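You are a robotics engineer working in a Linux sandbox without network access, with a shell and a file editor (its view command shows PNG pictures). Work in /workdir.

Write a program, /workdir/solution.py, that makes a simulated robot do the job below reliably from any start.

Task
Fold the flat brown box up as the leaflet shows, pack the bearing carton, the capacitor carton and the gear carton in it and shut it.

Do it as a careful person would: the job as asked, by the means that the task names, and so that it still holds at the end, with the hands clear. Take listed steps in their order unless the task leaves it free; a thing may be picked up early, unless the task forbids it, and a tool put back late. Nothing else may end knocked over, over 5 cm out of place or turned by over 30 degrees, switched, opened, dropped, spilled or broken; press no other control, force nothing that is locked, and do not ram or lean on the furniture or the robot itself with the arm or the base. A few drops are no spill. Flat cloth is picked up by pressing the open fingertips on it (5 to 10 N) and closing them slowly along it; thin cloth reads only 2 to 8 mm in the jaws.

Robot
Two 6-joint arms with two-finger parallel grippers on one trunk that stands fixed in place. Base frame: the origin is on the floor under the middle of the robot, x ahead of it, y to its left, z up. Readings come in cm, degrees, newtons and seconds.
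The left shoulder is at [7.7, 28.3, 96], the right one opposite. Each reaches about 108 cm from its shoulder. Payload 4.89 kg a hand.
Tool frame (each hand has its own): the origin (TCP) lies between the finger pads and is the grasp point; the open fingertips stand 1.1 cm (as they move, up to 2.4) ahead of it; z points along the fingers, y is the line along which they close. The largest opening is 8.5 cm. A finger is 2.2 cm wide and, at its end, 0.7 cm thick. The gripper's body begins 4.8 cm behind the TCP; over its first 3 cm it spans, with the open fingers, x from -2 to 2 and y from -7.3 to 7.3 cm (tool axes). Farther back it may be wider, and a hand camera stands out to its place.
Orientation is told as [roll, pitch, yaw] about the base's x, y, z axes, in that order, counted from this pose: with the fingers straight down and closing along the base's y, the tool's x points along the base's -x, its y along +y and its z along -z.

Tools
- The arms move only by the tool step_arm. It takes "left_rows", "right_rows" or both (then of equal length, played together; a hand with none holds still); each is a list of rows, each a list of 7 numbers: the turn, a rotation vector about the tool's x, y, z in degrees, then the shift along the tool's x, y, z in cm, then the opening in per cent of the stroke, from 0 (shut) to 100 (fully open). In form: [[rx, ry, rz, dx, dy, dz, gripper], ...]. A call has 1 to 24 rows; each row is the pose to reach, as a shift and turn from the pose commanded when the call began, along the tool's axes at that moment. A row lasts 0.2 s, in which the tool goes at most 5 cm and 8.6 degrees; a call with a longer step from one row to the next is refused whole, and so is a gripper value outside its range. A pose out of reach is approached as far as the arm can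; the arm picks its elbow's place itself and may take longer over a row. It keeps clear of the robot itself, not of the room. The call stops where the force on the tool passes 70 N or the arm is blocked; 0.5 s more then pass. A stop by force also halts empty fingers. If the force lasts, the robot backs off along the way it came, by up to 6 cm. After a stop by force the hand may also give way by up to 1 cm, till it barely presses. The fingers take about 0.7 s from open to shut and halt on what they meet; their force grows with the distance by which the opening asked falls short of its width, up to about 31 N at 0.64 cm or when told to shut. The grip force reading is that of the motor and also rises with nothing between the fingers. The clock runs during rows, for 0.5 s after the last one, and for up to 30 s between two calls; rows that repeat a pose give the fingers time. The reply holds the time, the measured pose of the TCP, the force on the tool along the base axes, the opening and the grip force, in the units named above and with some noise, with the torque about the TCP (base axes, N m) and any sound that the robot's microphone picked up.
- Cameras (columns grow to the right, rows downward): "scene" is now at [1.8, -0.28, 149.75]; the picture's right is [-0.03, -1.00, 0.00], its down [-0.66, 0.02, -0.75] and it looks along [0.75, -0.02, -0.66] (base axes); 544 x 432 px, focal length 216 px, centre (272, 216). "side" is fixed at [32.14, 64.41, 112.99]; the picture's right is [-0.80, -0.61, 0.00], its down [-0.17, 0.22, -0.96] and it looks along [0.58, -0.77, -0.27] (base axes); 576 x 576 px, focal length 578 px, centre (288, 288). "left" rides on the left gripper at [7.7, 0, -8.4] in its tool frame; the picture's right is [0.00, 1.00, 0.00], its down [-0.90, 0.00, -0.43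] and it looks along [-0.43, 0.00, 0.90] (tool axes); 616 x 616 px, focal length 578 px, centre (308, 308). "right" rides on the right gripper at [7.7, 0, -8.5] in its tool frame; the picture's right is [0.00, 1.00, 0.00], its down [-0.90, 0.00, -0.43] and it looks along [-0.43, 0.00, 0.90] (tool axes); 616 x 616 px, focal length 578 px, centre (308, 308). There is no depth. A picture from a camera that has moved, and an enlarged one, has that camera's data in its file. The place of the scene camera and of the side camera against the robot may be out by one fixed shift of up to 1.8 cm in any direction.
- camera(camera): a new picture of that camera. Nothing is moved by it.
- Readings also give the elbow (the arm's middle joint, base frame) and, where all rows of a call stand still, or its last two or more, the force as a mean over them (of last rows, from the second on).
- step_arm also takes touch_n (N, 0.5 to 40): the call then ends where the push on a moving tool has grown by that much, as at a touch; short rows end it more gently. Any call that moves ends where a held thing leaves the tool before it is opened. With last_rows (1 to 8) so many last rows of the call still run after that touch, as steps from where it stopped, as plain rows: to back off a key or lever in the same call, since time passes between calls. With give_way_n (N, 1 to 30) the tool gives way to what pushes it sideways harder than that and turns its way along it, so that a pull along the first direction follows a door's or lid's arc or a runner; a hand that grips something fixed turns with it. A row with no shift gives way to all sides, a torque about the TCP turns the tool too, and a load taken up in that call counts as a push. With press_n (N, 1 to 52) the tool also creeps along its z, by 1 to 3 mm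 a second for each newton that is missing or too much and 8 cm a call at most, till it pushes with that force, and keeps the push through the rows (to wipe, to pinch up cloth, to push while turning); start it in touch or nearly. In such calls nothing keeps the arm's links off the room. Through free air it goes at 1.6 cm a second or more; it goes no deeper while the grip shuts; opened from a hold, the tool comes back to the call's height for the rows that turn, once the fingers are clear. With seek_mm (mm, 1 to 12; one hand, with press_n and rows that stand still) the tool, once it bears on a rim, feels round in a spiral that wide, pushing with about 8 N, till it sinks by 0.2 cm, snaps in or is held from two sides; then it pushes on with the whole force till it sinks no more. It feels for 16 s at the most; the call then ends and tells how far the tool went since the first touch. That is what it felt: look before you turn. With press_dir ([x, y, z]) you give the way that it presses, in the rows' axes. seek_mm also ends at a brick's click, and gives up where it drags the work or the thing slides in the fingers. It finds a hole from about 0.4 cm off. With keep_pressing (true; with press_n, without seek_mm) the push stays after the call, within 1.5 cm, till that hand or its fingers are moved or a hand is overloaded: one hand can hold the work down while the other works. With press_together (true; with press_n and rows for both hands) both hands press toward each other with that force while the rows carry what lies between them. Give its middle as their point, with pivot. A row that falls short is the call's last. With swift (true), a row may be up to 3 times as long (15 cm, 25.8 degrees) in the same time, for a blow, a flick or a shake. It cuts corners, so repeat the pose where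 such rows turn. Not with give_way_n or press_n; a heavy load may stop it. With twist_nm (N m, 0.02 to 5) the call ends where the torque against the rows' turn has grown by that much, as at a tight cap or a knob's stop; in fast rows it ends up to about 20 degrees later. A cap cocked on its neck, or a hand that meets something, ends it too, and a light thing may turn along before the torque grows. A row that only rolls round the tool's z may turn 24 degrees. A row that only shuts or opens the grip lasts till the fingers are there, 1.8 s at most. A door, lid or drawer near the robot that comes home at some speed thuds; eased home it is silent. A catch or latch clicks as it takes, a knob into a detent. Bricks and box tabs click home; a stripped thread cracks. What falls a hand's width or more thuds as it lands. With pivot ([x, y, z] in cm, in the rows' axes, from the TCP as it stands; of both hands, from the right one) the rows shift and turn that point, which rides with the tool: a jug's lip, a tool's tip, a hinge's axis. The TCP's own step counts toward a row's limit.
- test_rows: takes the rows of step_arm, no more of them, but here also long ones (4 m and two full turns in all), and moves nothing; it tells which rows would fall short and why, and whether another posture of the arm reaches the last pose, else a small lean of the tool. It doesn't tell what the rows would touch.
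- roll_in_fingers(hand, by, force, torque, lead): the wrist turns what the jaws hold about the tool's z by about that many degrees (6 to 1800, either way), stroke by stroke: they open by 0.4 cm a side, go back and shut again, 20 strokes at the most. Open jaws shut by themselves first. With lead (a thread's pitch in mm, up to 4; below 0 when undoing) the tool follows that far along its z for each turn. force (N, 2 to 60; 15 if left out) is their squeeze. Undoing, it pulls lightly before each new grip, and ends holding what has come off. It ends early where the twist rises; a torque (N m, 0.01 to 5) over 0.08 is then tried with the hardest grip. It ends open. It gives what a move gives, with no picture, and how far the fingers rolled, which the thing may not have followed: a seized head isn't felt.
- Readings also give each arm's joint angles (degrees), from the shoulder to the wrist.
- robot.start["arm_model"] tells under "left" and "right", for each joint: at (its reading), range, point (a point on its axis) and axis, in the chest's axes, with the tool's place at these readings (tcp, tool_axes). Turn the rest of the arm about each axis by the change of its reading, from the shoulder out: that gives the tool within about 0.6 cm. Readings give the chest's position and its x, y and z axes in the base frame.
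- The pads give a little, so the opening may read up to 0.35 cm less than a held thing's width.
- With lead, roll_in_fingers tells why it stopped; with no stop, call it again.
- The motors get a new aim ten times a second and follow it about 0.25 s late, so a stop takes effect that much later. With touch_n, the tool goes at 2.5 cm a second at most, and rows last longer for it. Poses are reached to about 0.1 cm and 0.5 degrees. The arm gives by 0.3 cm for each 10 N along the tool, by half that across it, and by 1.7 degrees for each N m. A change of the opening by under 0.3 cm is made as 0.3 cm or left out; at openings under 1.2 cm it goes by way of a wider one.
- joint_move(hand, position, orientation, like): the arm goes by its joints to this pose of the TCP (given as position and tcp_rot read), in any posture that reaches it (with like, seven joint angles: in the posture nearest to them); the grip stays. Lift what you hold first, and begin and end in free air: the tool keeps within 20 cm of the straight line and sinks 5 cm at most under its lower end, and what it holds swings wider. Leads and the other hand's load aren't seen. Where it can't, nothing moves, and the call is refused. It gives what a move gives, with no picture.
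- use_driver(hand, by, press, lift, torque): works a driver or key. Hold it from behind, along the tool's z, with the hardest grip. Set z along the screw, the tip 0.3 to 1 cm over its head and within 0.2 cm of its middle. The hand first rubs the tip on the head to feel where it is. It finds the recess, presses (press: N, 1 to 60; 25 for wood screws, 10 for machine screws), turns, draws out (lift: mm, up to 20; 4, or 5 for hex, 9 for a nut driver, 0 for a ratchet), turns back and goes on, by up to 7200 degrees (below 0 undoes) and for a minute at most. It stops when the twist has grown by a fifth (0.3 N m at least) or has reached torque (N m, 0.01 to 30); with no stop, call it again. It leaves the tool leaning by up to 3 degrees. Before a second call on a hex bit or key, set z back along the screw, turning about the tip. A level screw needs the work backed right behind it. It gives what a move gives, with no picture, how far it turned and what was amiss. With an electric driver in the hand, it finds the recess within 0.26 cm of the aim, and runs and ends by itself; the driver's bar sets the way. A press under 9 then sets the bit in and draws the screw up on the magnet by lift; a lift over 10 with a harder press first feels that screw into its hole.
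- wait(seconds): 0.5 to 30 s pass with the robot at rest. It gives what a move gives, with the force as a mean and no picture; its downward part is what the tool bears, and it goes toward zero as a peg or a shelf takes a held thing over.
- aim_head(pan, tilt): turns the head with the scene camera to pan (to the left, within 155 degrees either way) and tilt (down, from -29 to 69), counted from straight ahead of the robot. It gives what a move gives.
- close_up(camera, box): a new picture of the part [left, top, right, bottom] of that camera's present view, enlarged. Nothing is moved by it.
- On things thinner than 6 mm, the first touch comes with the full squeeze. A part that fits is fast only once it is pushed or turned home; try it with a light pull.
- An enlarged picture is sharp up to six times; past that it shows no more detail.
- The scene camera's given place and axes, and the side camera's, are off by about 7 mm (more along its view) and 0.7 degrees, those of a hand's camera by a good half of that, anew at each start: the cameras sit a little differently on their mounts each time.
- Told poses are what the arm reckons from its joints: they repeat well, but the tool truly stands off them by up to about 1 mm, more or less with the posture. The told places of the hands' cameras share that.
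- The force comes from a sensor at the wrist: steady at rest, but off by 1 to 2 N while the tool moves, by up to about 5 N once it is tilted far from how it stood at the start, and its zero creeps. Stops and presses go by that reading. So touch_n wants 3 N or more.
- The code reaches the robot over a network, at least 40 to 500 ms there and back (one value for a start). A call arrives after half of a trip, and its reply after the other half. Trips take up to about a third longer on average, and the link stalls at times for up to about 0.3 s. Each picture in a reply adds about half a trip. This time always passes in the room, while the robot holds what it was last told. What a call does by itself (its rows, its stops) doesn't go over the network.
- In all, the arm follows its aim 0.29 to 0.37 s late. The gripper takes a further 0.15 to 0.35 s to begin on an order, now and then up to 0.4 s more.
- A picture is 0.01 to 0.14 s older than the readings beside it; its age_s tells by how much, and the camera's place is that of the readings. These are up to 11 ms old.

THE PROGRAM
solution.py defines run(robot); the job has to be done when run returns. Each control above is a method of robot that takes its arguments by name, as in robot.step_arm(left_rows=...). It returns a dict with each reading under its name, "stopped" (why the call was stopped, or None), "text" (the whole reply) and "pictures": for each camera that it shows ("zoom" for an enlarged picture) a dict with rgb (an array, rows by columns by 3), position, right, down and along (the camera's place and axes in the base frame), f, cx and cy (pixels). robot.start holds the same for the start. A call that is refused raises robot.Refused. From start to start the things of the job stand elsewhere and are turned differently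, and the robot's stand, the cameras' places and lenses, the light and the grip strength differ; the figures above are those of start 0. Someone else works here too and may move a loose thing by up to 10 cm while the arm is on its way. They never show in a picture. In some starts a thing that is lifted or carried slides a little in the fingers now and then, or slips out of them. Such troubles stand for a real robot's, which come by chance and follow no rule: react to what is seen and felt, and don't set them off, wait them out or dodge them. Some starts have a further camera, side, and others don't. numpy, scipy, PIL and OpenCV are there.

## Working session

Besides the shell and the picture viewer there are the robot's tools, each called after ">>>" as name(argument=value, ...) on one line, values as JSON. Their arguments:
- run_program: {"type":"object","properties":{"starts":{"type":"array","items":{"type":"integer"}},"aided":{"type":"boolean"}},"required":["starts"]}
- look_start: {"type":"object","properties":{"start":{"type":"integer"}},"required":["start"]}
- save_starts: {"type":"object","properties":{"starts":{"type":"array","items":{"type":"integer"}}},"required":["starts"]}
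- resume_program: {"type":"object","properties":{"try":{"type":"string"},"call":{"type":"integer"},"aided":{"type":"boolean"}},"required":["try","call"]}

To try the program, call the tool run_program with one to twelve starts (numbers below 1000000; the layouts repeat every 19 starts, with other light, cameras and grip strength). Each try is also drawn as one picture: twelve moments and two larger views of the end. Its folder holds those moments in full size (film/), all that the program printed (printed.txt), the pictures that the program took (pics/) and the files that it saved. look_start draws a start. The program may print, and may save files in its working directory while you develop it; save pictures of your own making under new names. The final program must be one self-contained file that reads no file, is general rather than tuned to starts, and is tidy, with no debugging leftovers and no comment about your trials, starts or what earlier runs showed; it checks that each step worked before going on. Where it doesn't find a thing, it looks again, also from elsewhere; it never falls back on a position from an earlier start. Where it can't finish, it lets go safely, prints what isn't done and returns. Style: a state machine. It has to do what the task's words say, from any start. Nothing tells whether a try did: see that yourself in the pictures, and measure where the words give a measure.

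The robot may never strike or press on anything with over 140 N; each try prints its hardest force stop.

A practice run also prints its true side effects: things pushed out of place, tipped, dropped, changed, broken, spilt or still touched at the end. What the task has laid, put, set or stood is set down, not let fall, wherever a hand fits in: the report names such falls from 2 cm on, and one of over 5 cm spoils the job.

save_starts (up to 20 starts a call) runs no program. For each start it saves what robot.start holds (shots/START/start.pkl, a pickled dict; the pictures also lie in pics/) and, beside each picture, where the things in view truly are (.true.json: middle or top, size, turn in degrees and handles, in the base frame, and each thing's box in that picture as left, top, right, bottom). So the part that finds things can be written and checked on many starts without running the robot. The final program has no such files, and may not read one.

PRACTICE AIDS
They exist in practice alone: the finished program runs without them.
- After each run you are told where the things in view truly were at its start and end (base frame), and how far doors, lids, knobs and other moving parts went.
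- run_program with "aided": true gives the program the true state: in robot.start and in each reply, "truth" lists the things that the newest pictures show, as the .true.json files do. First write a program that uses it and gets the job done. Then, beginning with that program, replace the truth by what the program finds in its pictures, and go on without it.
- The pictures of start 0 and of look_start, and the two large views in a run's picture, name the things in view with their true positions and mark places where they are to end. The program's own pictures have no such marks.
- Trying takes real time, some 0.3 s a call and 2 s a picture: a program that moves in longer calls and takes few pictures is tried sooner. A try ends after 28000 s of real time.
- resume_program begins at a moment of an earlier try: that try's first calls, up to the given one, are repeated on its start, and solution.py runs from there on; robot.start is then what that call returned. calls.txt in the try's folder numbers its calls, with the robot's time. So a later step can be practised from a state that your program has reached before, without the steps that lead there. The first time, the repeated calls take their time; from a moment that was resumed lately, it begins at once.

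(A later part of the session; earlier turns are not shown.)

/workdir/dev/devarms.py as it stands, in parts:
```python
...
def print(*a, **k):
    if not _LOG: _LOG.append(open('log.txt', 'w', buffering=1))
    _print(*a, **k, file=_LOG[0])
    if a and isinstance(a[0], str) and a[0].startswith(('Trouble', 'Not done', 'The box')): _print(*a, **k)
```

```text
truly, parts that move: flat brown box right front ear turns from 90 (shut) to 0 (open) degrees: -0 at the start, -37.1 to 164.6 on the way, 89.6 at the end; flat brown box inner wall turns from 90 (shut) to 0 (open) degrees: 0 at the start, 0 to 119.1 on the way, 92.4 at the end; flat brown box wall top turns from 90 (shut) to 0 (open) degrees: -0 at the start, -0 to 87.7 on the way, 86.7 at the end; flat brown box front wall turns from 90 (shut) to 0 (open) degrees: -0 at the start, -0 to 90.6 on the way, 89.4 at the end; flat brown box lid flap turns from 90 (shut) to 0 (open) degrees: 0 at the start, 0 to 111.6 on the way, 84.9 at the end; flat brown box right lid wing turns from 90 (shut) to 0 (open) degrees: 0 at the start, 0 to 161.6 on the way, 89.6 at the end; flat brown box right side turns from 90 (shut) to 0 (open) degrees: 0 at the start, 0 to 148.7 on the way, 89.6 at the end; flat brown box lid turns from 90 (shut) to 0 (open) degrees: 0 at the start, -0.3 to 94.8 on the way, 94.8 at the end
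Trouble with picking the cartons: the bearing carton is not in the jaws.
The box is folded, packed and shut.

start 5: the program ran to its end; ended at 754 s after 324 calls; force stops 0; side effects: none; picture: runs/033_start5/film.png
truly, at the start (base frame, cm): flat brown box middle [55.2, -10.2, 76.1], turned 167.0 degrees; bearing carton middle [80.6, 4.3, 77.2], turned -73.0 degrees; flat brown box inside top [55.1, -10.4, 76.3], turned 167.0 degrees; capacitor carton middle [80.4, -6.8, 77.3], turned -106.0 degrees; gear carton middle [80.2, -15.3, 77.1], turned -90.0 degrees; flat brown box lid flap middle [48.5, -39.7, 76.1], turned to 0.0 degrees (shut 90.0, open 0.0); flat brown box lid middle [50.6, -30.3, 76.1], turned to -0.0 degrees (shut 90.0, open 0.0); flat brown box left lid wing middle [60.3, -32.9, 76.1], turned to 0.0 degrees (shut 90.0, open 0.0); flat brown box right lid wing middle [40.8, -28.4, 76.1], turned to 0.0 degrees (shut 90.0, open 0.0); flat brown box back wall middle [52.8, -20.5, 76.1], turned to -0.0 degrees (shut 90.0, open 0.0); flat brown box left back ear middle [63.6, -22.9, 76.1], turned to 0.0 degrees (shut 90.0, open 0.0); flat brown box inner wall middle [58.7, 5.4, 76.1], turned to 0.0 degrees (shut 90.0, open 0.0); flat brown box wall top middle [58.1, 2.8, 76.1], turned to -0.0 degrees (shut 90.0, open 0.0); flat brown box right front ear middle [46.8, 2.7, 76.1], turned to -0.0 degrees (shut 90.0, open 0.0); flat brown box right back ear middle [42.1, -18.0, 76.1], turned to 0.0 degrees (shut 90.0, open 0.0); flat brown box front wall middle [57.5, 0.1, 76.1], turned to -0.0 degrees (shut 90.0, open 0.0)
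truly, at the end (base frame, cm): flat brown box middle [54.2, 15.8, 76.1], turned -179.0 degrees; bearing carton middle [49.3, 15.7, 77.5], turned -89.0 degrees; flat brown box inside top [54.2, 15.6, 76.3], turned -179.0 degrees; capacitor carton middle [54.4, 15.5, 77.6], turned -89.0 degrees; gear carton middle [59.3, 15.6, 77.4], turned -89.0 degrees; flat brown box wall top middle [54.0, 23.7, 81.0], turned to 86.6 degrees (shut 90.0, open 0.0); flat brown box right front ear middle [48.3, 23.5, 78.6], turned to 89.6 degrees (shut 90.0, open 0.0); flat brown box front wall middle [54.0, 24.0, 78.6], turned to 89.4 degrees (shut 90.0, open 0.0); flat brown box inner wall middle [54.0, 23.3, 78.6], turned to 92.6 degrees (shut 90.0, open 0.0); flat brown box lid flap middle [54.0, 22.8, 78.6], turned to 85.7 degrees (shut 90.0, open 0.0); flat brown box left front ear middle [59.8, 23.8, 78.6], turned to 89.6 degrees (shut 90.0, open 0.0); flat brown box lid middle [54.2, 15.1, 80.7], turned to 94.0 degrees (shut 90.0, open 0.0); flat brown box right side middle [45.5, 15.6, 78.6], turned to 89.5 degrees (shut 90.0, open 0.0); flat brown box right lid wing middle [46.0, 15.2, 78.9], turned to 89.7 degrees (shut 90.0, open 0.0); new white capacitor middle [73.1, 53.7, 76.9], turned -70.0 degrees; flat brown box left lid wing middle [62.4, 15.5, 78.9], turned to 90.4 degrees (shut 90.0, open 0.0)
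truly, parts that move: flat brown box lid flap turns from 90 (shut) to 0 (open) degrees: 0 at the start, 0 to 107.7 on the way, 85.7 at the end; flat brown box lid turns from 90 (shut) to 0 (open) degrees: -0 at the start, -0.4 to 94 on the way, 94 at the end; flat brown box left lid wing turns from 90 (shut) to 0 (open) degrees: 0 at the start, 0 to 158.2 on the way, 90.4 at the end; flat brown box right lid wing turns from 90 (shut) to 0 (open) degrees: 0 at the start, 0 to 161.7 on the way, 89.7 at the end; flat brown box back wall turns from 90 (shut) to 0 (open) degrees: -0 at the start, -1.5 to 90.6 on the way, 87.5 at the end; flat brown box left back ear turns from 90 (shut) to 0 (open) degrees: 0 at the start, -22.5 to 164.9 on the way, 89.5 at the end; flat brown box inner wall turns from 90 (shut) to 0 (open) degrees: 0 at the start, 0 to 118.6 on the way, 92.6 at the end; flat brown box wall top turns from 90 (shut) to 0 (open) degrees: -0 at the start, -0 to 87.5 on the way, 86.6 at the end
The box is folded, packed and shut.

start 6: the program ran to its end; ended at 782 s after 324 calls; force stops 0; side effects: none; picture: runs/033_start6/film.png
truly, at the start (base frame, cm): flat brown box middle [68.6, 6.2, 76.1], turned -162.0 degrees; bearing carton middle [90.0, 12.3, 77.2], turned -94.0 degrees; flat brown box inside top [68.7, 6.1, 76.3], turned -162.0 degrees; capacitor carton middle [89.6, 4.7, 77.3], turned -94.0 degrees; gear carton middle [90.4, -9.0, 77.1], turned -69.0 degrees; flat brown box right lid wing middle [65.7, -16.8, 76.1], turned to 0.0 degrees (shut 90.0, open 0.0); flat brown box lid flap middle [78.2, -22.5, 76.1], turned to 0.0 degrees (shut 90.0, open 0.0); flat brown box lid middle [75.1, -13.3, 76.1],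 turned to 0.0 degrees (shut 90.0, open 0.0); flat brown box right back ear middle [61.5, -7.2, 76.1], turned to 0.0 degrees (shut 90.0, open 0.0); flat brown box right front ear middle [54.8, 13.0, 76.1], turned to -0.0 degrees (shut 90.0, open 0.0); flat brown box inner wall middle [63.6, 21.4, 76.1], turned to 0.0 degrees (shut 90.0, open 0.0); flat brown box wall top middle [64.5, 18.9, 76.1], turned to -0.0 degrees (shut 90.0, open 0.0); flat brown box back wall middle [72.0, -3.8, 76.1], turned to -0.0 degrees (shut 90.0, open 0.0); flat brown box front wall middle [65.3, 16.3, 76.1], turned to -0.0 degrees (shut 90.0, open 0.0); flat brown box left lid wing middle [84.8, -10.5, 76.1], turned to 0.0 degrees (shut 90.0, open 0.0); flat brown box right side middle [58.1, 2.8, 76.1], turned to 0.0 degrees (shut 90.0, open 0.0)
truly, at the end (base frame, cm): flat brown box middle [64.9, 16.0, 76.1], turned -180.0 degrees; bearing carton middle [60.0, 15.7, 77.5], turned -180.0 degrees; flat brown box inside top [64.9, 15.9, 76.3], turned -180.0 degrees; capacitor carton middle [65.1, 15.7, 77.6], turned -90.0 degrees; gear carton middle [70.0, 15.7, 77.4], turned -90.0 degrees; flat brown box wall top middle [64.9, 23.9, 81.0], turned to 85.5 degrees (shut 90.0, open 0.0); flat brown box right front ear middle [59.1, 23.9, 78.6], turned to 89.6 degrees (shut 90.0, open 0.0); flat brown box front wall middle [64.9, 24.2, 78.6], turned to 89.4 degrees (shut 90.0, open 0.0); flat brown box inner wall middle [64.9, 23.5, 78.6], turned to 93.6 degrees (shut 90.0, open 0.0); flat brown box lid flap middle [64.9, 23.0, 78.8], turned to 86.3 degrees (shut 90.0, open 0.0); flat brown box left front ear middle [70.7, 23.9, 78.6], turned to 89.6 degrees (shut 90.0, open 0.0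); flat brown box lid middle [64.9, 15.3, 80.8], turned to 93.4 degrees (shut 90.0, open 0.0); flat brown box right side middle [56.2, 16.0, 78.6], turned to 89.3 degrees (shut 90.0, open 0.0); flat brown box right lid wing middle [56.7, 15.6, 79.0], turned to 89.5 degrees (shut 90.0, open 0.0); test block lid middle [87.3, 35.0, 79.0], turned to -0.0 degrees (shut 0.0, open 100.0); flat brown box left lid wing middle [73.1, 15.6, 79.0], turned to 91.3 degrees (shut 90.0, open 0.0)
truly, parts that move: flat brown box right lid wing turns from 90 (shut) to 0 (open) degrees: 0 at the start, 0 to 157.8 on the way, 89.5 at the end; flat brown box lid flap turns from 90 (shut) to 0 (open) degrees: 0 at the start, 0 to 109.2 on the way, 86.3 at the end; flat brown box lid turns from 90 (shut) to 0 (open) degrees: 0 at the start, -0.4 to 93.4 on the way, 93.4 at the end; flat brown box right back ear turns from 90 (shut) to 0 (open) degrees: 0 at the start, -31 to 166.3 on the way, 89.5 at the end; flat brown box right front ear turns from 90 (shut) to 0 (open) degrees: -0 at the start, -31 to 165.6 on the way, 89.6 at the end; flat brown box inner wall turns from 90 (shut) to 0 (open) degrees: 0 at the start, 0 to 111.3 on the way, 93.6 at the end; flat brown box wall top turns from 90 (shut) to 0 (open) degrees: -0 at the start, -0 to 85.5 on the way, 85.5 at the end; flat brown box back wall turns from 90 (shut) to 0 (open) degrees: -0 at the start, -1.2 to 90.6 on the way, 87.4 at the end
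The box is folded, packed and shut.

start 7: the program ran to its end; ended at 779 s after 327 calls; force stops 0; side effects: none; picture: runs/033_start7/film.png
truly, at the start (base frame, cm): flat brown box middle [69.6, 4.2, 76.1], turned 159.0 degrees; bearing carton middle [90.3, 13.3, 77.2], turned -93.0 degrees; flat brown box inside top [69.6, 4.0, 76.3], turned 159.0 degrees; capacitor carton middle [90.5, 3.5, 77.3], turned -71.0 degrees; gear carton middle [87.4, -6.7, 77.1], turned -90.0 degrees; test block lid middle [87.3, 40.0, 79.0], turned to -0.0 degrees (shut 0.0, open 100.0); flat brown box right lid wing middle [52.8, -11.9, 76.1], turned to 0.0 degrees (shut 90.0, open 0.0); quick-connect test block middle [88.0, 40.0, 78.1], turned -90.0 degrees; flat brown box lid flap middle [59.0, -24.1, 76.1], turned to 0.0 degrees (shut 90.0, open 0.0); flat brown box lid middle [62.4, -15.1, 76.1], turned to 0.0 degrees (shut 90.0, open 0.0); flat brown box inner wall middle [75.3, 19.1, 76.1], turned to 0.0 degrees (shut 90.0, open 0.0); flat brown box right back ear middle [55.6, -1.8, 76.1], turned to 0.0 degrees (shut 90.0, open 0.0); flat brown box right front ear middle [63.1, 18.1, 76.1], turned to -0.0 degrees (shut 90.0, open 0.0); flat brown box back wall middle [65.9, -5.7, 76.1], turned to -0.0 degrees (shut 90.0, open 0.0); flat brown box wall top middle [74.3, 16.6, 76.1], turned to -0.0 degrees (shut 90.0, open 0.0); flat brown box left lid wing middle [71.6, -19.0, 76.1], turned to 0.0 degrees (shut 90.0, open 0.0)
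truly, at the end (base frame, cm): flat brown box middle [65.0, 15.3, 76.1], turned 179.0 degrees; bearing carton middle [60.2, 15.3, 77.5], turned -91.0 degrees; flat brown box inside top [65.0, 15.1, 76.3], turned 179.0 degrees; capacitor carton middle [65.2, 15.0, 77.6], turned -90.0 degrees; gear carton middle [70.1, 14.9, 77.4], turned -90.0 degrees; flat brown box wall top middle [65.1, 23.1, 81.0], turned to 87.6 degrees (shut 90.0, open 0.0); flat brown box right front ear middle [59.3, 23.2, 78.6], turned to 89.6 degrees (shut 90.0, open 0.0); flat brown box front wall middle [65.1, 23.5, 78.6], turned to 89.4 degrees (shut 90.0, open 0.0); flat brown box inner wall middle [65.1, 22.7, 78.6], turned to 91.5 degrees (shut 90.0, open 0.0); flat brown box lid flap middle [65.1, 22.3, 78.4], turned to 85.0 degrees (shut 90.0, open 0.0); flat brown box left front ear middle [70.8, 23.1, 78.6], turned to 89.6 degrees (shut 90.0, open 0.0); flat brown box lid middle [65.0, 14.6, 80.7], turned to 94.6 degrees (shut 90.0, open 0.0); flat brown box right side middle [56.3, 15.4, 78.6], turned to 89.6 degrees (shut 90.0, open 0.0); flat brown box right lid wing middle [56.8, 14.9, 78.8], turned to 89.9 degrees (shut 90.0, open 0.0); test block lid middle [87.3, 40.0, 79.0], turned to -0.0 degrees (shut 0.0, open 100.0); flat brown box left lid wing middle [73.2, 14.7, 78.8], turned to 90.0 degrees (shut 90.0, open 0.0)
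truly, parts that move: test block lid turns from 0 (shut) to 100 (open) degrees: -0 at the start, -0 to -0 on the way, -0 at the end; flat brown box right lid wing turns from 90 (shut) to 0 (open) degrees: 0 at the start, 0 to 159.4 on the way, 89.9 at the end; flat brown box lid flap turns from 90 (shut) to 0 (open) degrees: 0 at the start, 0 to 109 on the way, 85 at the end; flat brown box lid turns from 90 (shut) to 0 (open) degrees: 0 at the start, -0.4 to 94.6 on the way, 94.6 at the end; flat brown box inner wall turns from 90 (shut) to 0 (open) degrees: 0 at the start, 0 to 121.3 on the way, 91.5 at the end; flat brown box right back ear turns from 90 (shut) to 0 (open) degrees: 0 at the start, -35.1 to 162.6 on the way, 90.3 at the end; flat brown box right front ear turns from 90 (shut) to 0 (open) degrees: -0 at the start, -35.1 to 163.1 on the way, 89.6 at the end; flat brown box back wall turns from 90 (shut) to 0 (open) degrees: -0 at the start, -2 to 90.6 on the way, 87.5 at the end
The box is folded, packed and shut.

start 8: the program ran to its end; ended at 810 s after 324 calls; force stops 0; side effects: none; picture: runs/033_start8/film.png
truly, at the start (base frame, cm): flat brown box middle [71.2, 4.1, 76.1], turned 171.0 degrees; bearing carton middle [90.3, 7.8, 77.2], turned -89.0 degrees; flat brown box inside top [71.1, 4.0, 76.3], turned 171.0 degrees; capacitor carton middle [90.4, -0.9, 77.3], turned -103.0 degrees; gear carton middle [87.8, -10.2, 77.1], turned -121.0 degrees; flat brown box inner wall middle [73.6, 20.0, 76.1], turned to 0.0 degrees (shut 90.0, open 0.0); flat brown box lid flap middle [66.5, -25.7, 76.1], turned to 0.0 degrees (shut 90.0, open 0.0); test block lid middle [87.3, 35.0, 79.0], turned to -0.0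 degrees (shut 0.0, open 100.0); flat brown box wall top middle [73.2, 17.3, 76.1], turned to -0.0 degrees (shut 90.0, open 0.0); flat brown box right front ear middle [61.9, 16.5, 76.1], turned to -0.0 degrees (shut 90.0, open 0.0); flat brown box front wall middle [72.8, 14.6, 76.1], turned to -0.0 degrees (shut 90.0, open 0.0); quick-connect test block middle [88.0, 35.0, 78.1], turned -90.0 degrees; flat brown box lid middle [68.0, -16.2, 76.1], turned to 0.0 degrees (shut 90.0, open 0.0); flat brown box left lid wing middle [77.8, -18.1, 76.1], turned to 0.0 degrees (shut 90.0, open 0.0); flat brown box right lid wing middle [58.0, -15.0, 76.1], turned to 0.0 degrees (shut 90.0, open 0.0); flat brown box left front ear middle [83.7, 13.0, 76.1], turned to -0.0 degrees (shut 90.0, open 0.0)
truly, at the end (base frame, cm): flat brown box middle [64.5, 16.0, 76.1], turned -179.0 degrees; bearing carton middle [59.6, 15.8, 77.5], turned -90.0 degrees; flat brown box inside top [64.5, 15.8, 76.3], turned -179.0 degrees; capacitor carton middle [64.7, 15.8, 77.6], turned -89.0 degrees; gear carton middle [69.7, 15.8, 77.4], turned -89.0 degrees; flat brown box wall top middle [64.4, 23.8, 81.0], turned to 85.5 degrees (shut 90.0, open 0.0); flat brown box right front ear middle [58.6, 23.7, 78.6], turned to 89.6 degrees (shut 90.0, open 0.0); flat brown box front wall middle [64.4, 24.1, 78.6], turned to 89.4 degrees (shut 90.0, open 0.0); flat brown box inner wall middle [64.4, 23.4, 78.6], turned to 93.6 degrees (shut 90.0, open 0.0); flat brown box lid flap middle [64.4, 23.0, 78.5], turned to 85.5 degrees (shut 90.0, open 0.0); flat brown box left front ear middle [70.1, 23.9, 78.6], turned to 89.6 degrees (shut 90.0, open 0.0); flat brown box lid middle [64.5, 15.2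, 80.7], turned to 94.2 degrees (shut 90.0, open 0.0); flat brown box right side middle [55.8, 15.9, 78.6], turned to 89.5 degrees (shut 90.0, open 0.0); flat brown box right lid wing middle [56.2, 15.4, 78.9], turned to 89.6 degrees (shut 90.0, open 0.0); test block lid middle [87.3, 35.0, 79.0], turned to -0.0 degrees (shut 0.0, open 100.0); flat brown box left lid wing middle [72.6, 15.6, 78.9], turned to 91.1 degrees (shut 90.0, open 0.0)
truly, parts that move: flat brown box inner wall turns from 90 (shut) to 0 (open) degrees: 0 at the start, 0 to 123.5 on the way, 93.6 at the end; flat brown box lid flap turns from 90 (shut) to 0 (open) degrees: 0 at the start, 0 to 111.3 on the way, 85.5 at the end; test block lid turns from 0 (shut) to 100 (open) degrees: -0 at the start, -0 to -0 on the way, -0 at the end; flat brown box wall top turns from 90 (shut) to 0 (open) degrees: -0 at the start, -0 to 86.4 on the way, 85.5 at the end; flat brown box right front ear turns from 90 (shut) to 0 (open) degrees: -0 at the start, -28.9 to 163.9 on the way, 89.6 at the end; flat brown box front wall turns from 90 (shut) to 0 (open) degrees: -0 at the start, -0 to 90.6 on the way, 89.4 at the end; flat brown box lid turns from 90 (shut) to 0 (open) degrees: 0 at the start, -0.4 to 94.2 on the way, 94.2 at the end; flat brown box left lid wing turns from 90 (shut) to 0 (open) degrees: 0 at the start, 0 to 158.4 on the way, 91.1 at the end
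The box is folded, packed and shut.

start 9: the program ran to its end; ended at 823 s after 328 calls; force stops 0; side effects: none; picture: runs/033_start9/film.png
truly, at the start (base frame, cm): flat brown box middle [60.6, 11.5, 76.1], turned -169.0 degrees; bearing carton middle [84.9, 21.7, 77.2], turned -82.0 degrees; flat brown box inside top [60.7, 11.3, 76.3], turned -169.0 degrees; capacitor carton middle [85.2, 11.7, 77.3], turned -105.0 degrees; gear carton middle [82.2, 1.4, 77.1], turned -122.0 degrees; flat brown box inner wall middle [57.7, 27.2, 76.1], turned to 0.0 degrees (shut 90.0, open 0.0); flat brown box wall top middle [58.2, 24.5, 76.1], turned to -0.0 degrees (shut 90.0, open 0.0); flat brown box front wall middle [58.7, 21.9, 76.1], turned to -0.0 degrees (shut 90.0, open 0.0); flat brown box right lid wing middle [54.6, -11.0, 76.1], turned to 0.0 degrees (shut 90.0, open 0.0); flat brown box right front ear middle [47.8, 20.0, 76.1], turned to -0.0 degrees (shut 90.0, open 0.0); flat brown box left front ear middle [69.5, 24.1, 76.1], turned to -0.0 degrees (shut 90.0, open 0.0); flat brown box lid middle [64.4, -8.8, 76.1], turned to 0.0 degrees (shut 90.0, open 0.0); flat brown box right back ear middle [51.7, -0.9, 76.1], turned to 0.0 degrees (shut 90.0, open 0.0); flat brown box lid flap middle [66.2, -18.2, 76.1], turned to 0.0 degrees (shut 90.0, open 0.0); flat brown box back wall middle [62.6, 1.1, 76.1], turned to -0.0 degrees (shut 90.0, open 0.0); test block lid middle [82.3, 45.0, 79.0], turned to -0.0 degrees (shut 0.0, open 100.0)
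truly, at the end (base frame, cm): flat brown box middle [59.7, 15.7, 76.1], turned 180.0 degrees; bearing carton middle [54.9, 15.5, 77.5], turned -90.0 degrees; flat brown box inside top [59.7, 15.5, 76.3], turned 180.0 degrees; capacitor carton middle [60.0, 15.4, 77.6], turned -91.0 degrees; gear carton middle [64.9, 15.4, 77.4], turned -90.0 degrees; flat brown box wall top middle [59.7, 23.6, 81.0], turned to 85.8 degrees (shut 90.0, open 0.0); flat brown box right front ear middle [53.9, 23.6, 78.6], turned to 89.6 degrees (shut 90.0, open 0.0); flat brown box front wall middle [59.7, 23.9, 78.6], turned to 89.4 degrees (shut 90.0, open 0.0); flat brown box inner wall middle [59.7, 23.2, 78.6], turned to 93.3 degrees (shut 90.0, open 0.0); flat brown box lid flap middle [59.7, 22.7, 78.8], turned to 86.3 degrees (shut 90.0, open 0.0); flat brown box left front ear middle [65.5, 23.5, 78.6], turned to 89.6 degrees (shut 90.0, open 0.0); flat brown box lid middle [59.7, 15.0, 80.8], turned to 93.4 degrees (shut 90.0, open 0.0); flat brown box right side middle [51.0, 15.7, 78.6], turned to 89.4 degrees (shut 90.0, open 0.0); flat brown box right lid wing middle [51.5, 15.3, 79.0], turned to 89.7 degrees (shut 90.0, open 0.0); test block lid middle [82.3, 45.0, 79.0], turned to -0.0 degrees (shut 0.0, open 100.0); flat brown box left lid wing middle [67.9, 15.2, 79.0], turned to 88.9 degrees (shut 90.0, open 0.0)
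truly, parts that move: flat brown box inner wall turns from 90 (shut) to 0 (open) degrees: 0 at the start, 0 to 111.4 on the way, 93.3 at the end; flat brown box wall top turns from 90 (shut) to 0 (open) degrees: -0 at the start, -0 to 85.9 on the way, 85.8 at the end; flat brown box front wall turns from 90 (shut) to 0 (open) degrees: -0 at the start, -0 to 90.6 on the way, 89.4 at the end; flat brown box right lid wing turns from 90 (shut) to 0 (open) degrees: 0 at the start, 0 to 156.4 on the way, 89.7 at the end; flat brown box right front ear turns from 90 (shut) to 0 (open) degrees: -0 at the start, -27.9 to 165 on the way, 89.6 at the end; flat brown box left front ear turns from 90 (shut) to 0 (open) degrees: -0 at the start, -26.7 to 164.3 on the way, 89.6 at the end; flat brown box lid turns from 90 (shut) to 0 (open) degrees: 0 at the start, -0.4 to 93.4 on the way, 93.4 at the end; flat brown box right back ear turns from 90 (shut) to 0 (open) degrees: 0 at the start, -27.9 to 166.3 on the way, 92.7 at the end
The box is folded, packed and shut.

start 10: the program ran to its end; ended at 816 s after 326 calls; force stops 0; side effects: none; picture: runs/033_start10/film.png
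truly, at the start (base frame, cm): flat brown box middle [74.0, -9.6, 76.1], turned 178.0 degrees; bearing carton middle [94.3, 5.6, 77.2], turned -88.0 degrees; flat brown box inside top [74.0, -9.8, 76.3], turned 178.0 degrees; capacitor carton middle [95.1, -5.0, 77.3], turned -83.0 degrees; gear carton middle [95.2, -17.7, 77.1], turned -84.0 degrees; flat brown box right lid wing middle [63.1, -30.1, 76.1], turned to 0.0 degrees (shut 90.0, open 0.0); flat brown box right back ear middle [62.6, -19.7, 76.1], turned to 0.0 degrees (shut 90.0, open 0.0); flat brown box inner wall middle [74.7, 6.4, 76.1], turned to 0.0 degrees (shut 90.0, open 0.0); flat brown box lid middle [73.2, -30.2, 76.1], turned to 0.0 degrees (shut 90.0, open 0.0); flat brown box right front ear middle [63.4, 1.6, 76.1], turned to -0.0 degrees (shut 90.0, open 0.0); flat brown box back wall middle [73.6, -20.2, 76.1], turned to -0.0 degrees (shut 90.0, open 0.0); flat brown box wall top middle [74.6, 3.7, 76.1], turned to -0.0 degrees (shut 90.0, open 0.0); flat brown box lid flap middle [72.8, -39.8, 76.1], turned to 0.0 degrees (shut 90.0, open 0.0); flat brown box front wall middle [74.5, 1.0, 76.1], turned to -0.0 degrees (shut 90.0, open 0.0); flat brown box right side middle [63.0, -9.2, 76.1], turned to 0.0 degrees (shut 90.0, open 0.0); flat brown box left lid wing middle [83.2, -31.0, 76.1], turned to 0.0 degrees (shut 90.0, open 0.0)
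truly, at the end (base frame, cm): flat brown box middle [69.1, 15.5, 76.1], turned -179.0 degrees; bearing carton middle [64.3, 15.1, 77.5], turned -88.0 degrees; flat brown box inside top [69.1, 15.3, 76.3], turned -179.0 degrees; capacitor carton middle [69.3, 15.3, 77.6], turned -89.0 degrees; gear carton middle [74.3, 15.6, 77.4], turned -89.0 degrees; flat brown box wall top middle [69.0, 23.3, 81.0], turned to 89.7 degrees (shut 90.0, open 0.0); flat brown box right front ear middle [63.2, 23.2, 78.6], turned to 89.6 degrees (shut 90.0, open 0.0); flat brown box front wall middle [69.0, 23.7, 78.6], turned to 89.4 degrees (shut 90.0, open 0.0); flat brown box inner wall middle [69.0, 23.0, 78.6], turned to 89.4 degrees (shut 90.0, open 0.0); flat brown box lid flap middle [69.0, 22.5, 78.9], turned to 86.6 degrees (shut 90.0, open 0.0); flat brown box left front ear middle [74.7, 23.4, 78.6], turned to 89.6 degrees (shut 90.0, open 0.0); flat brown box lid middle [69.2, 14.8, 80.9], turned to 93.1 degrees (shut 90.0, open 0.0); flat brown box right lid wing middle [60.9, 14.9, 79.0], turned to 89.1 degrees (shut 90.0, open 0.0); flat brown box right side middle [60.5, 15.3, 78.6], turned to 89.3 degrees (shut 90.0, open 0.0); flat brown box left lid wing middle [77.3, 15.2, 79.0], turned to 92.0 degrees (shut 90.0, open 0.0); new white capacitor middle [88.1, 53.7, 76.9], turned -70.0 degrees
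truly, parts that move: flat brown box right lid wing turns from 90 (shut) to 0 (open) degrees: 0 at the start, 0 to 162.6 on the way, 89.1 at the end; flat brown box right back ear turns from 90 (shut) to 0 (open) degrees: 0 at the start, -27.9 to 167.2 on the way, 89.4 at the end; flat brown box inner wall turns from 90 (shut) to 0 (open) degrees: 0 at the start, 0 to 123.4 on the way, 89.4 at the end; flat brown box lid turns from 90 (shut) to 0 (open) degrees: 0 at the start, -0.4 to 93.1 on the way, 93.1 at the end; flat brown box right front ear turns from 90 (shut) to 0 (open) degrees: -0 at the start, -27.9 to 166.9 on the way, 89.6 at the end; flat brown box back wall turns from 90 (shut) to 0 (open) degrees: -0 at the start, -1.8 to 90.6 on the way, 87.4 at the end; flat brown box wall top turns from 90 (shut) to 0 (open) degrees: -0 at the start, -0 to 92.8 on the way, 89.7 at the end; flat brown box lid flap turns from 90 (shut) to 0 (open) degrees: 0 at the start, 0 to 109.9 on the way, 86.6 at the end
The box is folded, packed and shut.

start 11: the program ran to its end; ended at 825 s after 344 calls; force stops 0; side effects: none; picture: runs/033_start11/film.png
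truly, at the start (base frame, cm): flat brown box middle [67.5, 1.1, 76.1], turned -176.0 degrees; bearing carton middle [85.9, 11.2, 77.2], turned -115.0 degrees; flat brown box inside top [67.5, 1.0, 76.3], turned -176.0 degrees; capacitor carton middle [85.6, 1.7, 77.3], turned -85.0 degrees; gear carton middle [85.6, -6.7, 77.1], turned -89.0 degrees; flat brown box right lid wing middle [59.1, -20.5, 76.1], turned to 0.0 degrees (shut 90.0, open 0.0); flat brown box inner wall middle [66.3, 17.1, 76.1], turned to 0.0 degrees (shut 90.0, open 0.0); flat brown box right front ear middle [55.7, 11.0, 76.1], turned to -0.0 degrees (shut 90.0, open 0.0); flat brown box right back ear middle [57.3, -10.2, 76.1], turned to 0.0 degrees (shut 90.0, open 0.0); flat brown box wall top middle [66.5, 14.4, 76.1], turned to -0.0 degrees (shut 90.0, open 0.0); flat brown box front wall middle [66.7, 11.7, 76.1], turned to -0.0 degrees (shut 90.0, open 0.0); flat brown box lid middle [69.1, -19.4, 76.1], turned to 0.0 degrees (shut 90.0, open 0.0); flat brown box lid flap middle [69.8, -29.0, 76.1], turned to 0.0 degrees (shut 90.0, open 0.0); flat brown box back wall middle [68.3, -9.4, 76.1], turned to -0.0 degrees (shut 90.0, open 0.0); flat brown box right side middle [56.5, 0.3, 76.1], turned to 0.0 degrees (shut 90.0, open 0.0); flat brown box left front ear middle [77.7, 12.7, 76.1], turned to -0.0 degrees (shut 90.0, open 0.0)
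truly, at the end (base frame, cm): flat brown box middle [59.7, 15.6, 76.1], turned -179.0 degrees; bearing carton middle [55.0, 15.5, 77.5], turned -89.0 degrees; flat brown box inside top [59.7, 15.5, 76.3], turned -179.0 degrees; capacitor carton middle [59.9, 15.4, 77.6], turned -89.0 degrees; gear carton middle [65.0, 15.5, 77.4], turned -89.0 degrees; flat brown box wall top middle [59.5, 23.5, 81.0], turned to 86.7 degrees (shut 90.0, open 0.0); flat brown box right front ear middle [53.8, 23.4, 78.6], turned to 89.6 degrees (shut 90.0, open 0.0); flat brown box front wall middle [59.5, 23.8, 78.6], turned to 89.4 degrees (shut 90.0, open 0.0); flat brown box inner wall middle [59.5, 23.1, 78.6], turned to 92.4 degrees (shut 90.0, open 0.0); flat brown box lid flap middle [59.6, 22.7, 78.4], turned to 85.1 degrees (shut 90.0, open 0.0); flat brown box left front ear middle [65.3, 23.6, 78.6], turned to 89.6 degrees (shut 90.0, open 0.0); flat brown box lid middle [59.7, 14.9, 80.7], turned to 94.6 degrees (shut 90.0, open 0.0); flat brown box right side middle [51.0, 15.5, 78.6], turned to 89.6 degrees (shut 90.0, open 0.0); flat brown box right lid wing middle [51.5, 15.0, 78.8], turned to 89.3 degrees (shut 90.0, open 0.0); test block lid middle [82.3, 35.0, 79.0], turned to -0.0 degrees (shut 0.0, open 100.0); flat brown box left side middle [68.4, 15.8, 78.6], turned to 89.6 degrees (shut 90.0, open 0.0)
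truly, parts that move: flat brown box right lid wing turns from 90 (shut) to 0 (open) degrees: 0 at the start, 0 to 156.3 on the way, 89.3 at the end; flat brown box inner wall turns from 90 (shut) to 0 (open) degrees: 0 at the start, 0 to 123.4 on the way, 92.4 at the end; flat brown box right front ear turns from 90 (shut) to 0 (open) degrees: -0 at the start, -27.9 to 165.5 on the way, 89.6 at the end; flat brown box right back ear turns from 90 (shut) to 0 (open) degrees: 0 at the start, -27.9 to 166.6 on the way, 92.6 at the end; flat brown box wall top turns from 90 (shut) to 0 (open) degrees: -0 at the start, -0 to 87.5 on the way, 86.7 at the end; flat brown box front wall turns from 90 (shut) to 0 (open) degrees: -0 at the start, -0 to 90.6 on the way, 89.4 at the end; flat brown box lid turns from 90 (shut) to 0 (open) degrees: 0 at the start, -0.4 to 94.6 on the way, 94.6 at the end; flat brown box lid flap turns from 90 (shut) to 0 (open) degrees: 0 at the start, 0 to 111 on the way, 85.1 at the end
Trouble with putting the cartons in: the left arm was stopped (stopped in row 6 (left hand): the held thing left the tool; the commanded pose is now the measured one).
The box is folded, packed and shut.
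```

```bash
cd /workdir/runs; grep -h -B3 -A9 "^Trouble" 033_start{1,3,11}/log.txt | grep -v "^     >  box.*xx" | sed -E 's/nS=.*(unseen[^ ]*)//' | cut -c1-210; echo; grep -h "^down" 033_*/log.txt | cut -c1-110 | awk '{print}' | head -40
```

```text
== put_carton_in 648.1
   carry [np.float64(3.22)]
   NOTE 650.7 ['stopped in row 7 (left hand): the held thing left the tool; the commanded pose is now the measured one']
Trouble with putting the cartons in: the left arm was stopped (stopped in row 7 (left hand): the held thing left the tool; the commanded pose is now the measured one).
== recover 650.7
     look#26 [69.64 15.77 76.06] 0.1 err[ 0.04 -0.03  0.06] 0.14 q0.28 0.29 bw=36 lid=2  7.7s
== find_carton 665.1
     carton#27 bearing m0.91 q1.00 [95.66 12.1  76.12] 13 [4.4 4.4 2.4] true[95.9 12.3 76. ] 14 tilt 0
     carton#28 capacitor m0.95 q1.00 [95.65 -0.39 76.06] -16 [3.4 5.8 2.6] true[95.7 -0.4 76. ] -17 tilt 0
     carton#29 gear m0.89 q1.00 [93.07 -9.06 76.07] 20 [4.  5.2 2.2] true[93.1 -9.1 76. ] 19 tilt 0
== pick_carton 675.8
   plan left 0 13 9 3.9 -18
   plan left 1 -77 15 7.8 4
--
== put_carton_in 692.8
   carry [np.float64(3.27)]
   NOTE 695.2 ['stopped in row 6 (left hand): the held thing left the tool; the commanded pose is now the measured one']
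Trouble with putting the cartons in: the left arm was stopped (stopped in row 6 (left hand): the held thing left the tool; the commanded pose is now the measured one).
== recover 695.2
     look#31 [69.66 15.74 76.06] 0.1 err[ 0.06 -0.06  0.06] 0.12 q0.29 0.30 bw=36 lid=2  7.9s
== find_carton 710.0
     carton#32 bearing m0.93 q1.00 [95.31 11.95 76.13] 13 [4.4 4.4 2.4] true[95.5 12.1 76. ] 14 tilt 0
     carton#33 capacitor m0.95 q1.00 [95.67 -0.41 76.06] -16 [3.4 5.8 2.6] true[95.7 -0.4 76. ] -17 tilt 0
     carton#34 gear m0.89 q1.00 [93.07 -9.08 76.06] 19 [4.  5.2 2.2] true[93.1 -9.1 76. ] 19 tilt 0
== pick_carton 720.9
   plan left 0 13 9 3.7 -18
   plan left 1 -77 15 7.8 4
--
     carton#25 bearing m0.93 q1.00 [95.69  5.23 76.07] -16 [4.4 4.4 2.4] true[95.7  5.2 76. ] -16 tilt 0
gripped t=658.8 | l tip[ 26.33 -10.9    0.7 ] e[-0.02  0.02  0.12] F[-1.27 -0.69 -0.65] g3.19
     >  box[-0.04 -0.14  0.02] yaw 1.0 tilt 0 fS=89 fFE=90 fBE=92 IW=99 BW=39 FLAP=60 fW=90 unseen:nS,nFE,nBE,FW,WT,nW bear[25.12 -3.66  1.12] -10 t0 capa[ 25.52 -19.17   1.22] -2 t0 gear[ 22.81 -27.73   1.02] 
Trouble with picking the cartons: the bearing carton is not in the jaws.
== recover 658.8
     look#26 [69.41 15.67 76.08] 0.8 err[0.01 0.07 0.08] 0.16 q0.30 0.31 bw=37 lid=2  7.8s
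== find_carton 670.3
     carton#27 bearing m0.90 q1.00 [94.66 12.36 76.11] -11 [4.4 4.4 2.4] true[94.6 12.4 76. ] -10 tilt 0
     carton#28 capacitor m0.91 q1.00 [95.24 -3.04 76.08] -2 [3.4 5.8 2.6] true[95.2 -3.1 76. ] -2 tilt 0
     carton#29 gear m0.89 q1.00 [ 92.59 -11.65  76.07] 7 [4.  5.2 2.2] true[ 92.6 -11.7  76. ] 7 tilt 0
== pick_carton 681.2
   plan left 0 -11 6 6.8 -21
   NOTE 686.3 ['left hand out of reach, approached as far as the arm can: row 6 (row 6: joint 3 at its end (1 is at the shoulder); short by 2.3 cm and 3.0 degrees)']
--
== put_carton_in 614.8
   carry [np.float64(3.14)]
   NOTE 620.6 ['heard: thud', 'stopped in row 6 (left hand): the held thing left the tool; the commanded pose is now the measured one']
Trouble with putting the cartons in: the left arm was stopped (stopped in row 6 (left hand): the held thing left the tool; the commanded pose is now the measured one).
== recover 620.6
     look#26 [59.75 15.79 76.03] 1.0 err[ 0.05 -0.01  0.03] -0.06 q0.32 0.34 bw=36 lid=1 nfe=97/90  8.4s
== find_carton 633.0
     carton#27 bearing m0.41 q0.50 NONE true[71.6 14.2 76. ] 1 tilt 0
     carton#28 capacitor m0.91 q1.00 [85.63  1.67 76.04] 5 [3.4 5.8 2.6] true[85.6  1.7 76. ] 5 tilt 0
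     carton#29 gear m0.86 q1.00 [85.51 -6.74 76.  ] 0 [4.  5.2 2.2] true[85.6 -6.7 76. ] 1 tilt 0
     carton#30 bearing m0.81 q0.92 [71.61 14.15 76.04] 0 [4.4 4.4 2.4] true[71.6 14.2 76. ] 1 tilt 0
     carton#31 capacitor m0.23 q0.00 NONE true[85.6  1.7 76. ] 5 tilt 0
     carton#32 gear m0.20 q0.00 NONE true[85.6 -6.7 76. ] 1 tilt 0

down t=752.7 | l tip[-4.75 -0.15  1.  ] e[0.03 0.04 0.  ] F[-0.1  0.6  1.1] g4.39
down t=794.1 | l tip[ 0.48 -0.21  1.11] e[ 0.03 -0.    0.  ] F[-0.7  0.7  1.6] g5.8
down t=839.7 | r tip[ 5.25 -0.19  0.96] e[0.06 0.02 0.  ] F[ 0.4 -1.3  1.1] g5.2
down t=637.4 | l tip[-4.69 -0.29  1.1 ] e[ 0.05 -0.08  0.  ] F[ 0.09 -0.4   0.7 ] g4.4
down t=681.4 | r tip[ 0.37 -0.16  1.07] e[0.02 0.03 0.  ] F[0.92 1.08 1.1 ] g5.8
down t=733.2 | r tip[ 5.24 -0.02  0.86] e[0.06 0.18 0.  ] F[0.32 0.69 0.6 ] g5.21
down t=672.2 | l tip[-4.83 -0.    0.86] e[0.07 0.19 0.  ] F[-0.19  0.4   0.6 ] g4.4
down t=710.8 | l tip[ 0.2  -0.2   0.66] e[0.01 0.   0.  ] F[0.1 0.1 0.8] g5.8
down t=750.8 | l tip[ 5.15 -0.23  0.86] e[-0.03 -0.03  0.  ] F[ 0.09 -0.4   1.4 ] g5.2
down t=663.6 | l tip[-4.73 -0.35  1.03] e[-0.03 -0.15  0.  ] F[ 0.2 -0.1  1.2] g4.4
down t=706.1 | l tip[ 0.46 -0.19  1.15] e[0.01 0.02 0.  ] F[ 0.8 -1.   2.1] g5.8
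down t=747.4 | l tip[ 5.66 -0.23  1.55] e[ 0.02 -0.02  0.  ] F[ 0.6 -0.5  1.7] g5.21
down t=711.2 | l tip[-4.78 -0.27  0.86] e[ 0.03 -0.07  0.  ] F[-0.61 -0.79  0.6 ] g4.41
down t=753.5 | l tip[ 0.57 -0.26  1.15] e[ 0.01 -0.06  0.  ] F[-1.21 -0.58  1.1 ] g5.8
down t=800.8 | r tip[ 5.27 -0.22  0.82] e[ 0.13 -0.01  0.  ] F[ 0.7  -0.11  1.5 ] g5.21
down t=605.0 | l tip[-5.01 -0.01  0.86] e[-0.1   0.18  0.  ] F[ 0.31  0.39 -0.5 ] g4.39
down t=644.5 | l tip[ 0.17 -0.3   0.79] e[-0.03 -0.1   0.  ] F[ 0.62  0.89 -0.1 ] g5.81
down t=683.1 | l tip[ 5.2  -0.33  1.05] e[-0.02 -0.13  0.  ] F[0.81 0.68 0.1 ] g5.21
down t=626.4 | l tip[-4.92 -0.32  0.83] e[-0.02 -0.12  0.  ] F[-0.5  0.5  1.6] g4.41
down t=663.3 | l tip[ 0.14 -0.24  0.77] e[-0.09 -0.03  0.  ] F[-0.6  0.7  2.7] g5.79
down t=704.7 | r tip[ 5.07 -0.22  0.77] e[-0.03 -0.02  0.  ] F[ 0.6 -0.   1.7] g5.21
down t=630.6 | l tip[-4.87 -0.24  0.93] e[ 0.04 -0.05  0.  ] F[ 0.31 -0.69  0.7 ] g4.41
down t=668.4 | l tip[ 0.16 -0.22  0.97] e[-0.15 -0.02  0.  ] F[ 0.01 -0.6   1.2 ] g5.81
down t=705.1 | l tip[ 5.48 -0.26  1.12] e[ 0.2  -0.05  0.  ] F[ 0.7  -0.19  0.4 ] g5.21
down t=652.9 | l tip[-4.89 -0.33  0.87] e[-0.03 -0.13  0.  ] F[-0.8   0.11  1.4 ] g4.41
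down t=692.5 | l tip[ 0.34 -0.24  2.15] e[ 0.02 -0.03  0.  ] F[-0.6  -0.29  0.9 ] g5.81
down t=733.1 | l tip[ 5.27 -0.26  1.06] e[ 0.   -0.06  0.  ] F[-0.3  0.4  1.4] g5.21
down t=665.2 | l tip[-4.72 -0.25  0.81] e[ 0.17 -0.05  0.  ] F[-0.3 -0.1  0.9] g4.4
down t=706.0 | l tip[ 0.33 -0.23  0.89] e[ 0.13 -0.02  0.  ] F[ 0.1 -0.1  1.3] g5.8
down t=745.1 | l tip[ 5.23 -0.19  0.83] e[0.12 0.   0.  ] F[ 0.3 -0.1  1.1] g5.24
```

```bash
cd /workdir/runs; python3 - <<'E'
import re,glob,collections,numpy as np
A=collections.defaultdict(list); Q=[]; ERR=[]
for f in sorted(glob.glob('033_*/log.txt')):
    st=''
    for l in open(f):
        if l.startswith('=='): st=l.split()[1]
        if 'look#' in l:
            m=re.search(r'err\[(.*?)\] (\S+) q(\S+) (\S+)(.*)',l)
            if not m: continue
            e=[float(x) for x in m[1].split()]+[float(m[2])]; ERR.append(e); Q.append((float(m[3]),float(m[4])))
            for n,a,t in re.findall(r'(\w+)=(-?\d+)/(-?\d+)',m[5]): A[(st,n,int(t)>28)].append((int(a),int(t)))
            if '{' in l: print(f,l[:200].strip())
print(np.abs(ERR).max(0),np.percentile(np.abs(ERR),90,axis=0),np.min(Q,0))
for k,v in A.items():
    v=np.array(v); print(k,len(v),'seen',v[:,0].min(),v[:,0].max(),'true',v[:,1].min(),v[:,1].max(),'err',(v[:,0]-v[:,1]).min(),(v[:,0]-v[:,1]).max())
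E
grep -h "calibrated" 033_*/log.txt | cut -c1-100; grep -h "squeezed" 033_*/log.txt | cut -c1-30; for f in 033_*; do grep -E "^pressed|click" $f/log.txt | awk '{printf "%s ", ($1=="pressed")?"P":"c"}'; echo; done; grep -h NOTE 033_*/log.txt | grep -v click | sed -E 's/[0-9.]+/N/g' | cut -c1-150 | sort | uniq -c
```

```text
[0.25 0.26 0.18 0.76] [0.17  0.15  0.114 0.357] [0.24 0.28]
('fold_sides', 'ns', False) 10 seen 16 19 true 16 19 err -2 1
('fold_sides', 'ns', True) 10 seen 88 89 true 87 89 err 0 1
('fold_sides', 'nfe', False) 10 seen -19 -13 true -19 -13 err -1 0
('fold_sides', 'nbe', False) 10 seen -19 -13 true -19 -13 err -1 0
('fold_sides', 'fs', False) 10 seen 18 20 true 19 20 err -2 1
('fold_sides', 'fs', True) 10 seen 85 87 true 86 87 err -1 0
('fold_sides', 'ffe', False) 10 seen -12 -9 true -12 -9 err -1 0
('fold_sides', 'fbe', False) 10 seen -13 -8 true -12 -9 err -1 2
('fold_front_ears', 'ns', True) 10 seen 88 90 true 88 89 err 0 1
('fold_front_ears', 'nfe', True) 10 seen 90 93 true 91 93 err -2 1
('fold_front_ears', 'fs', True) 10 seen 86 87 true 86 87 err -1 1
('fold_front_ears', 'ffe', True) 10 seen 90 93 true 90 93 err -1 2
('raise_front_wall', 'fw', True) 10 seen 48 50 true 48 48 err 0 2
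('raise_front_wall', 'iw', True) 10 seen 47 49 true 48 50 err -2 0
('lock_front_wall', 'fw', True) 10 seen 88 90 true 89 90 err -1 1
('lock_front_wall', 'iw', True) 10 seen 178 186 true 179 179 err -1 7
('fold_back_ears', 'nfe', True) 10 seen 94 97 true 90 91 err 4 6
('fold_back_ears', 'fs', True) 10 seen 88 90 true 89 90 err -1 0
('fold_back_ears', 'fbe', True) 10 seen 92 95 true 90 93 err 0 3
('fold_back_ears', 'ns', True) 10 seen 88 93 true 89 90 err -1 4
('fold_back_ears', 'nbe', True) 10 seen 91 98 true 91 93 err -1 5
('fold_lid_edges', 'flap', False) 10 seen 19 30 true 18 22 err 0 10
('fold_lid_edges', 'flap', True) 10 seen 59 63 true 57 61 err 2 4
('fold_lid_edges', 'nwg', False) 10 seen 18 22 true 18 21 err -1 1
('fold_lid_edges', 'nbe', True) 9 seen 96 98 true 92 93 err 4 5
('fold_lid_edges', 'nwg', True) 10 seen 88 96 true 90 96 err -2 2
('fold_lid_edges', 'fwg', False) 10 seen 13 19 true 18 19 err -5 0
('fold_lid_edges', 'fwg', True) 10 seen 90 92 true 89 93 err -1 2
('raise_back_wall', 'lid', False) 10 seen 0 3 true 0 0 err 0 3
('raise_back_wall', 'nwg', True) 1 seen 95 95 true 90 90 err 5 5
('shut_lid', 'lid', True) 10 seen 93 95 true 93 95 err -1 1
('raise_back_wall', 'nfe', True) 5 seen 95 97 true 90 91 err 5 6
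('check_carton', 'nfe', True) 15 seen 95 97 true 90 90 err 5 7
('shut_lid', 'nfe', True) 10 seen 95 98 true 90 91 err 4 8
('shut_lid', 'nbe', True) 2 seen 94 94 true 89 90 err 4 5
('recover', 'nfe', True) 1 seen 97 97 true 90 90 err 7 7
('check_carton', 'ns', True) 2 seen 94 94 true 89 89 err 5 5
('shut_lid', 'ns', True) 1 seen 94 94 true 89 89 err 5 5
('raise_back_wall', 'flap', True) 1 seen 63 63 true 58 58 err 5 5
     calibrated [73.57 -5.62 76.07  6.19] [0.52 0.47 0.45 0.54 0.59 0.54 0.56] {'scene': array([ 1.3
     calibrated [73.9  -9.56 76.07 -2.3 ] [0.51 0.48 0.46 0.54 0.59 0.54 0.58] {'scene': array([-1.2
     calibrated [67.54  1.13 75.95  4.17] [0.52 0.47 0.47 0.55 0.59 0.54 0.56] {'scene': array([-1.3
     calibrated [ 78.82  -1.03  76.03 -10.75] [0.51 0.47 0.46 0.55 0.59 0.54 0.58] {'scene': array([
     calibrated [72.88 -2.91 75.99  5.89] [0.51 0.46 0.46 0.55 0.59 0.54 0.58] {'scene': array([ 0.8
     calibrated [ 55.13 -10.23  76.18 -12.69] [0.55 0.44 0.46 0.55 0.58 0.54 0.58] {'scene': array([
     calibrated [68.53  6.17 76.01 18.44] [0.52 0.48 0.47 0.55 0.59 0.52 0.56] {'scene': array([-1.0
     calibrated [ 69.75   4.11  76.16 -20.93] [0.52 0.47 0.47 0.52 0.59 0.56 0.58] {'scene': array([
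     calibrated [71.15  4.25 75.93 -8.86] [0.52 0.48 0.46 0.55 0.59 0.55 0.58] {'scene': array([ 0.3
     calibrated [60.63 11.33 75.98 10.32] [0.54 0.46 0.46 0.55 0.59 0.52 0.55] {'scene': array([-0.3
squeezed -0.05 0.4226539872226
squeezed -0.05 0.1627982378455
squeezed 0.0 0.111743124299560
squeezed 0.0 0.056691639418190
squeezed 0.0 -0.00369725594361
squeezed -0.05 0.3494518663441
squeezed -0.05 0.6844316999300
squeezed 0.0 -0.11889973260457
squeezed -0.05 -0.400448619486
squeezed -0.05 0.4636703153910
P c P 
P P c P 
P c P 
P c P 
P c P 
P c P 
P c P 
P P P c P 
P c P 
P c P 
      1    NOTE N ['heard: thud', 'stopped in row N (left hand): the held thing left the tool; the commanded pose is now the measured one']
     21    NOTE N ['left hand out of reach, approached as far as the arm can: row N (row N: joint N at its end (N is at the shoulder); short by N cm and N deg
      1    NOTE N ['left hand out of reach, approached as far as the arm can: row N (row N: the arm would meet the other arm; short by N cm and N degrees)']
      7    NOTE N ['right hand out of reach, approached as far as the arm can: row N (row N: joint N at its end (N is at the shoulder); short by N cm and N de
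      3    NOTE N ['stopped in row N (left hand): the held thing left the tool; the commanded pose is now the measured one']
```

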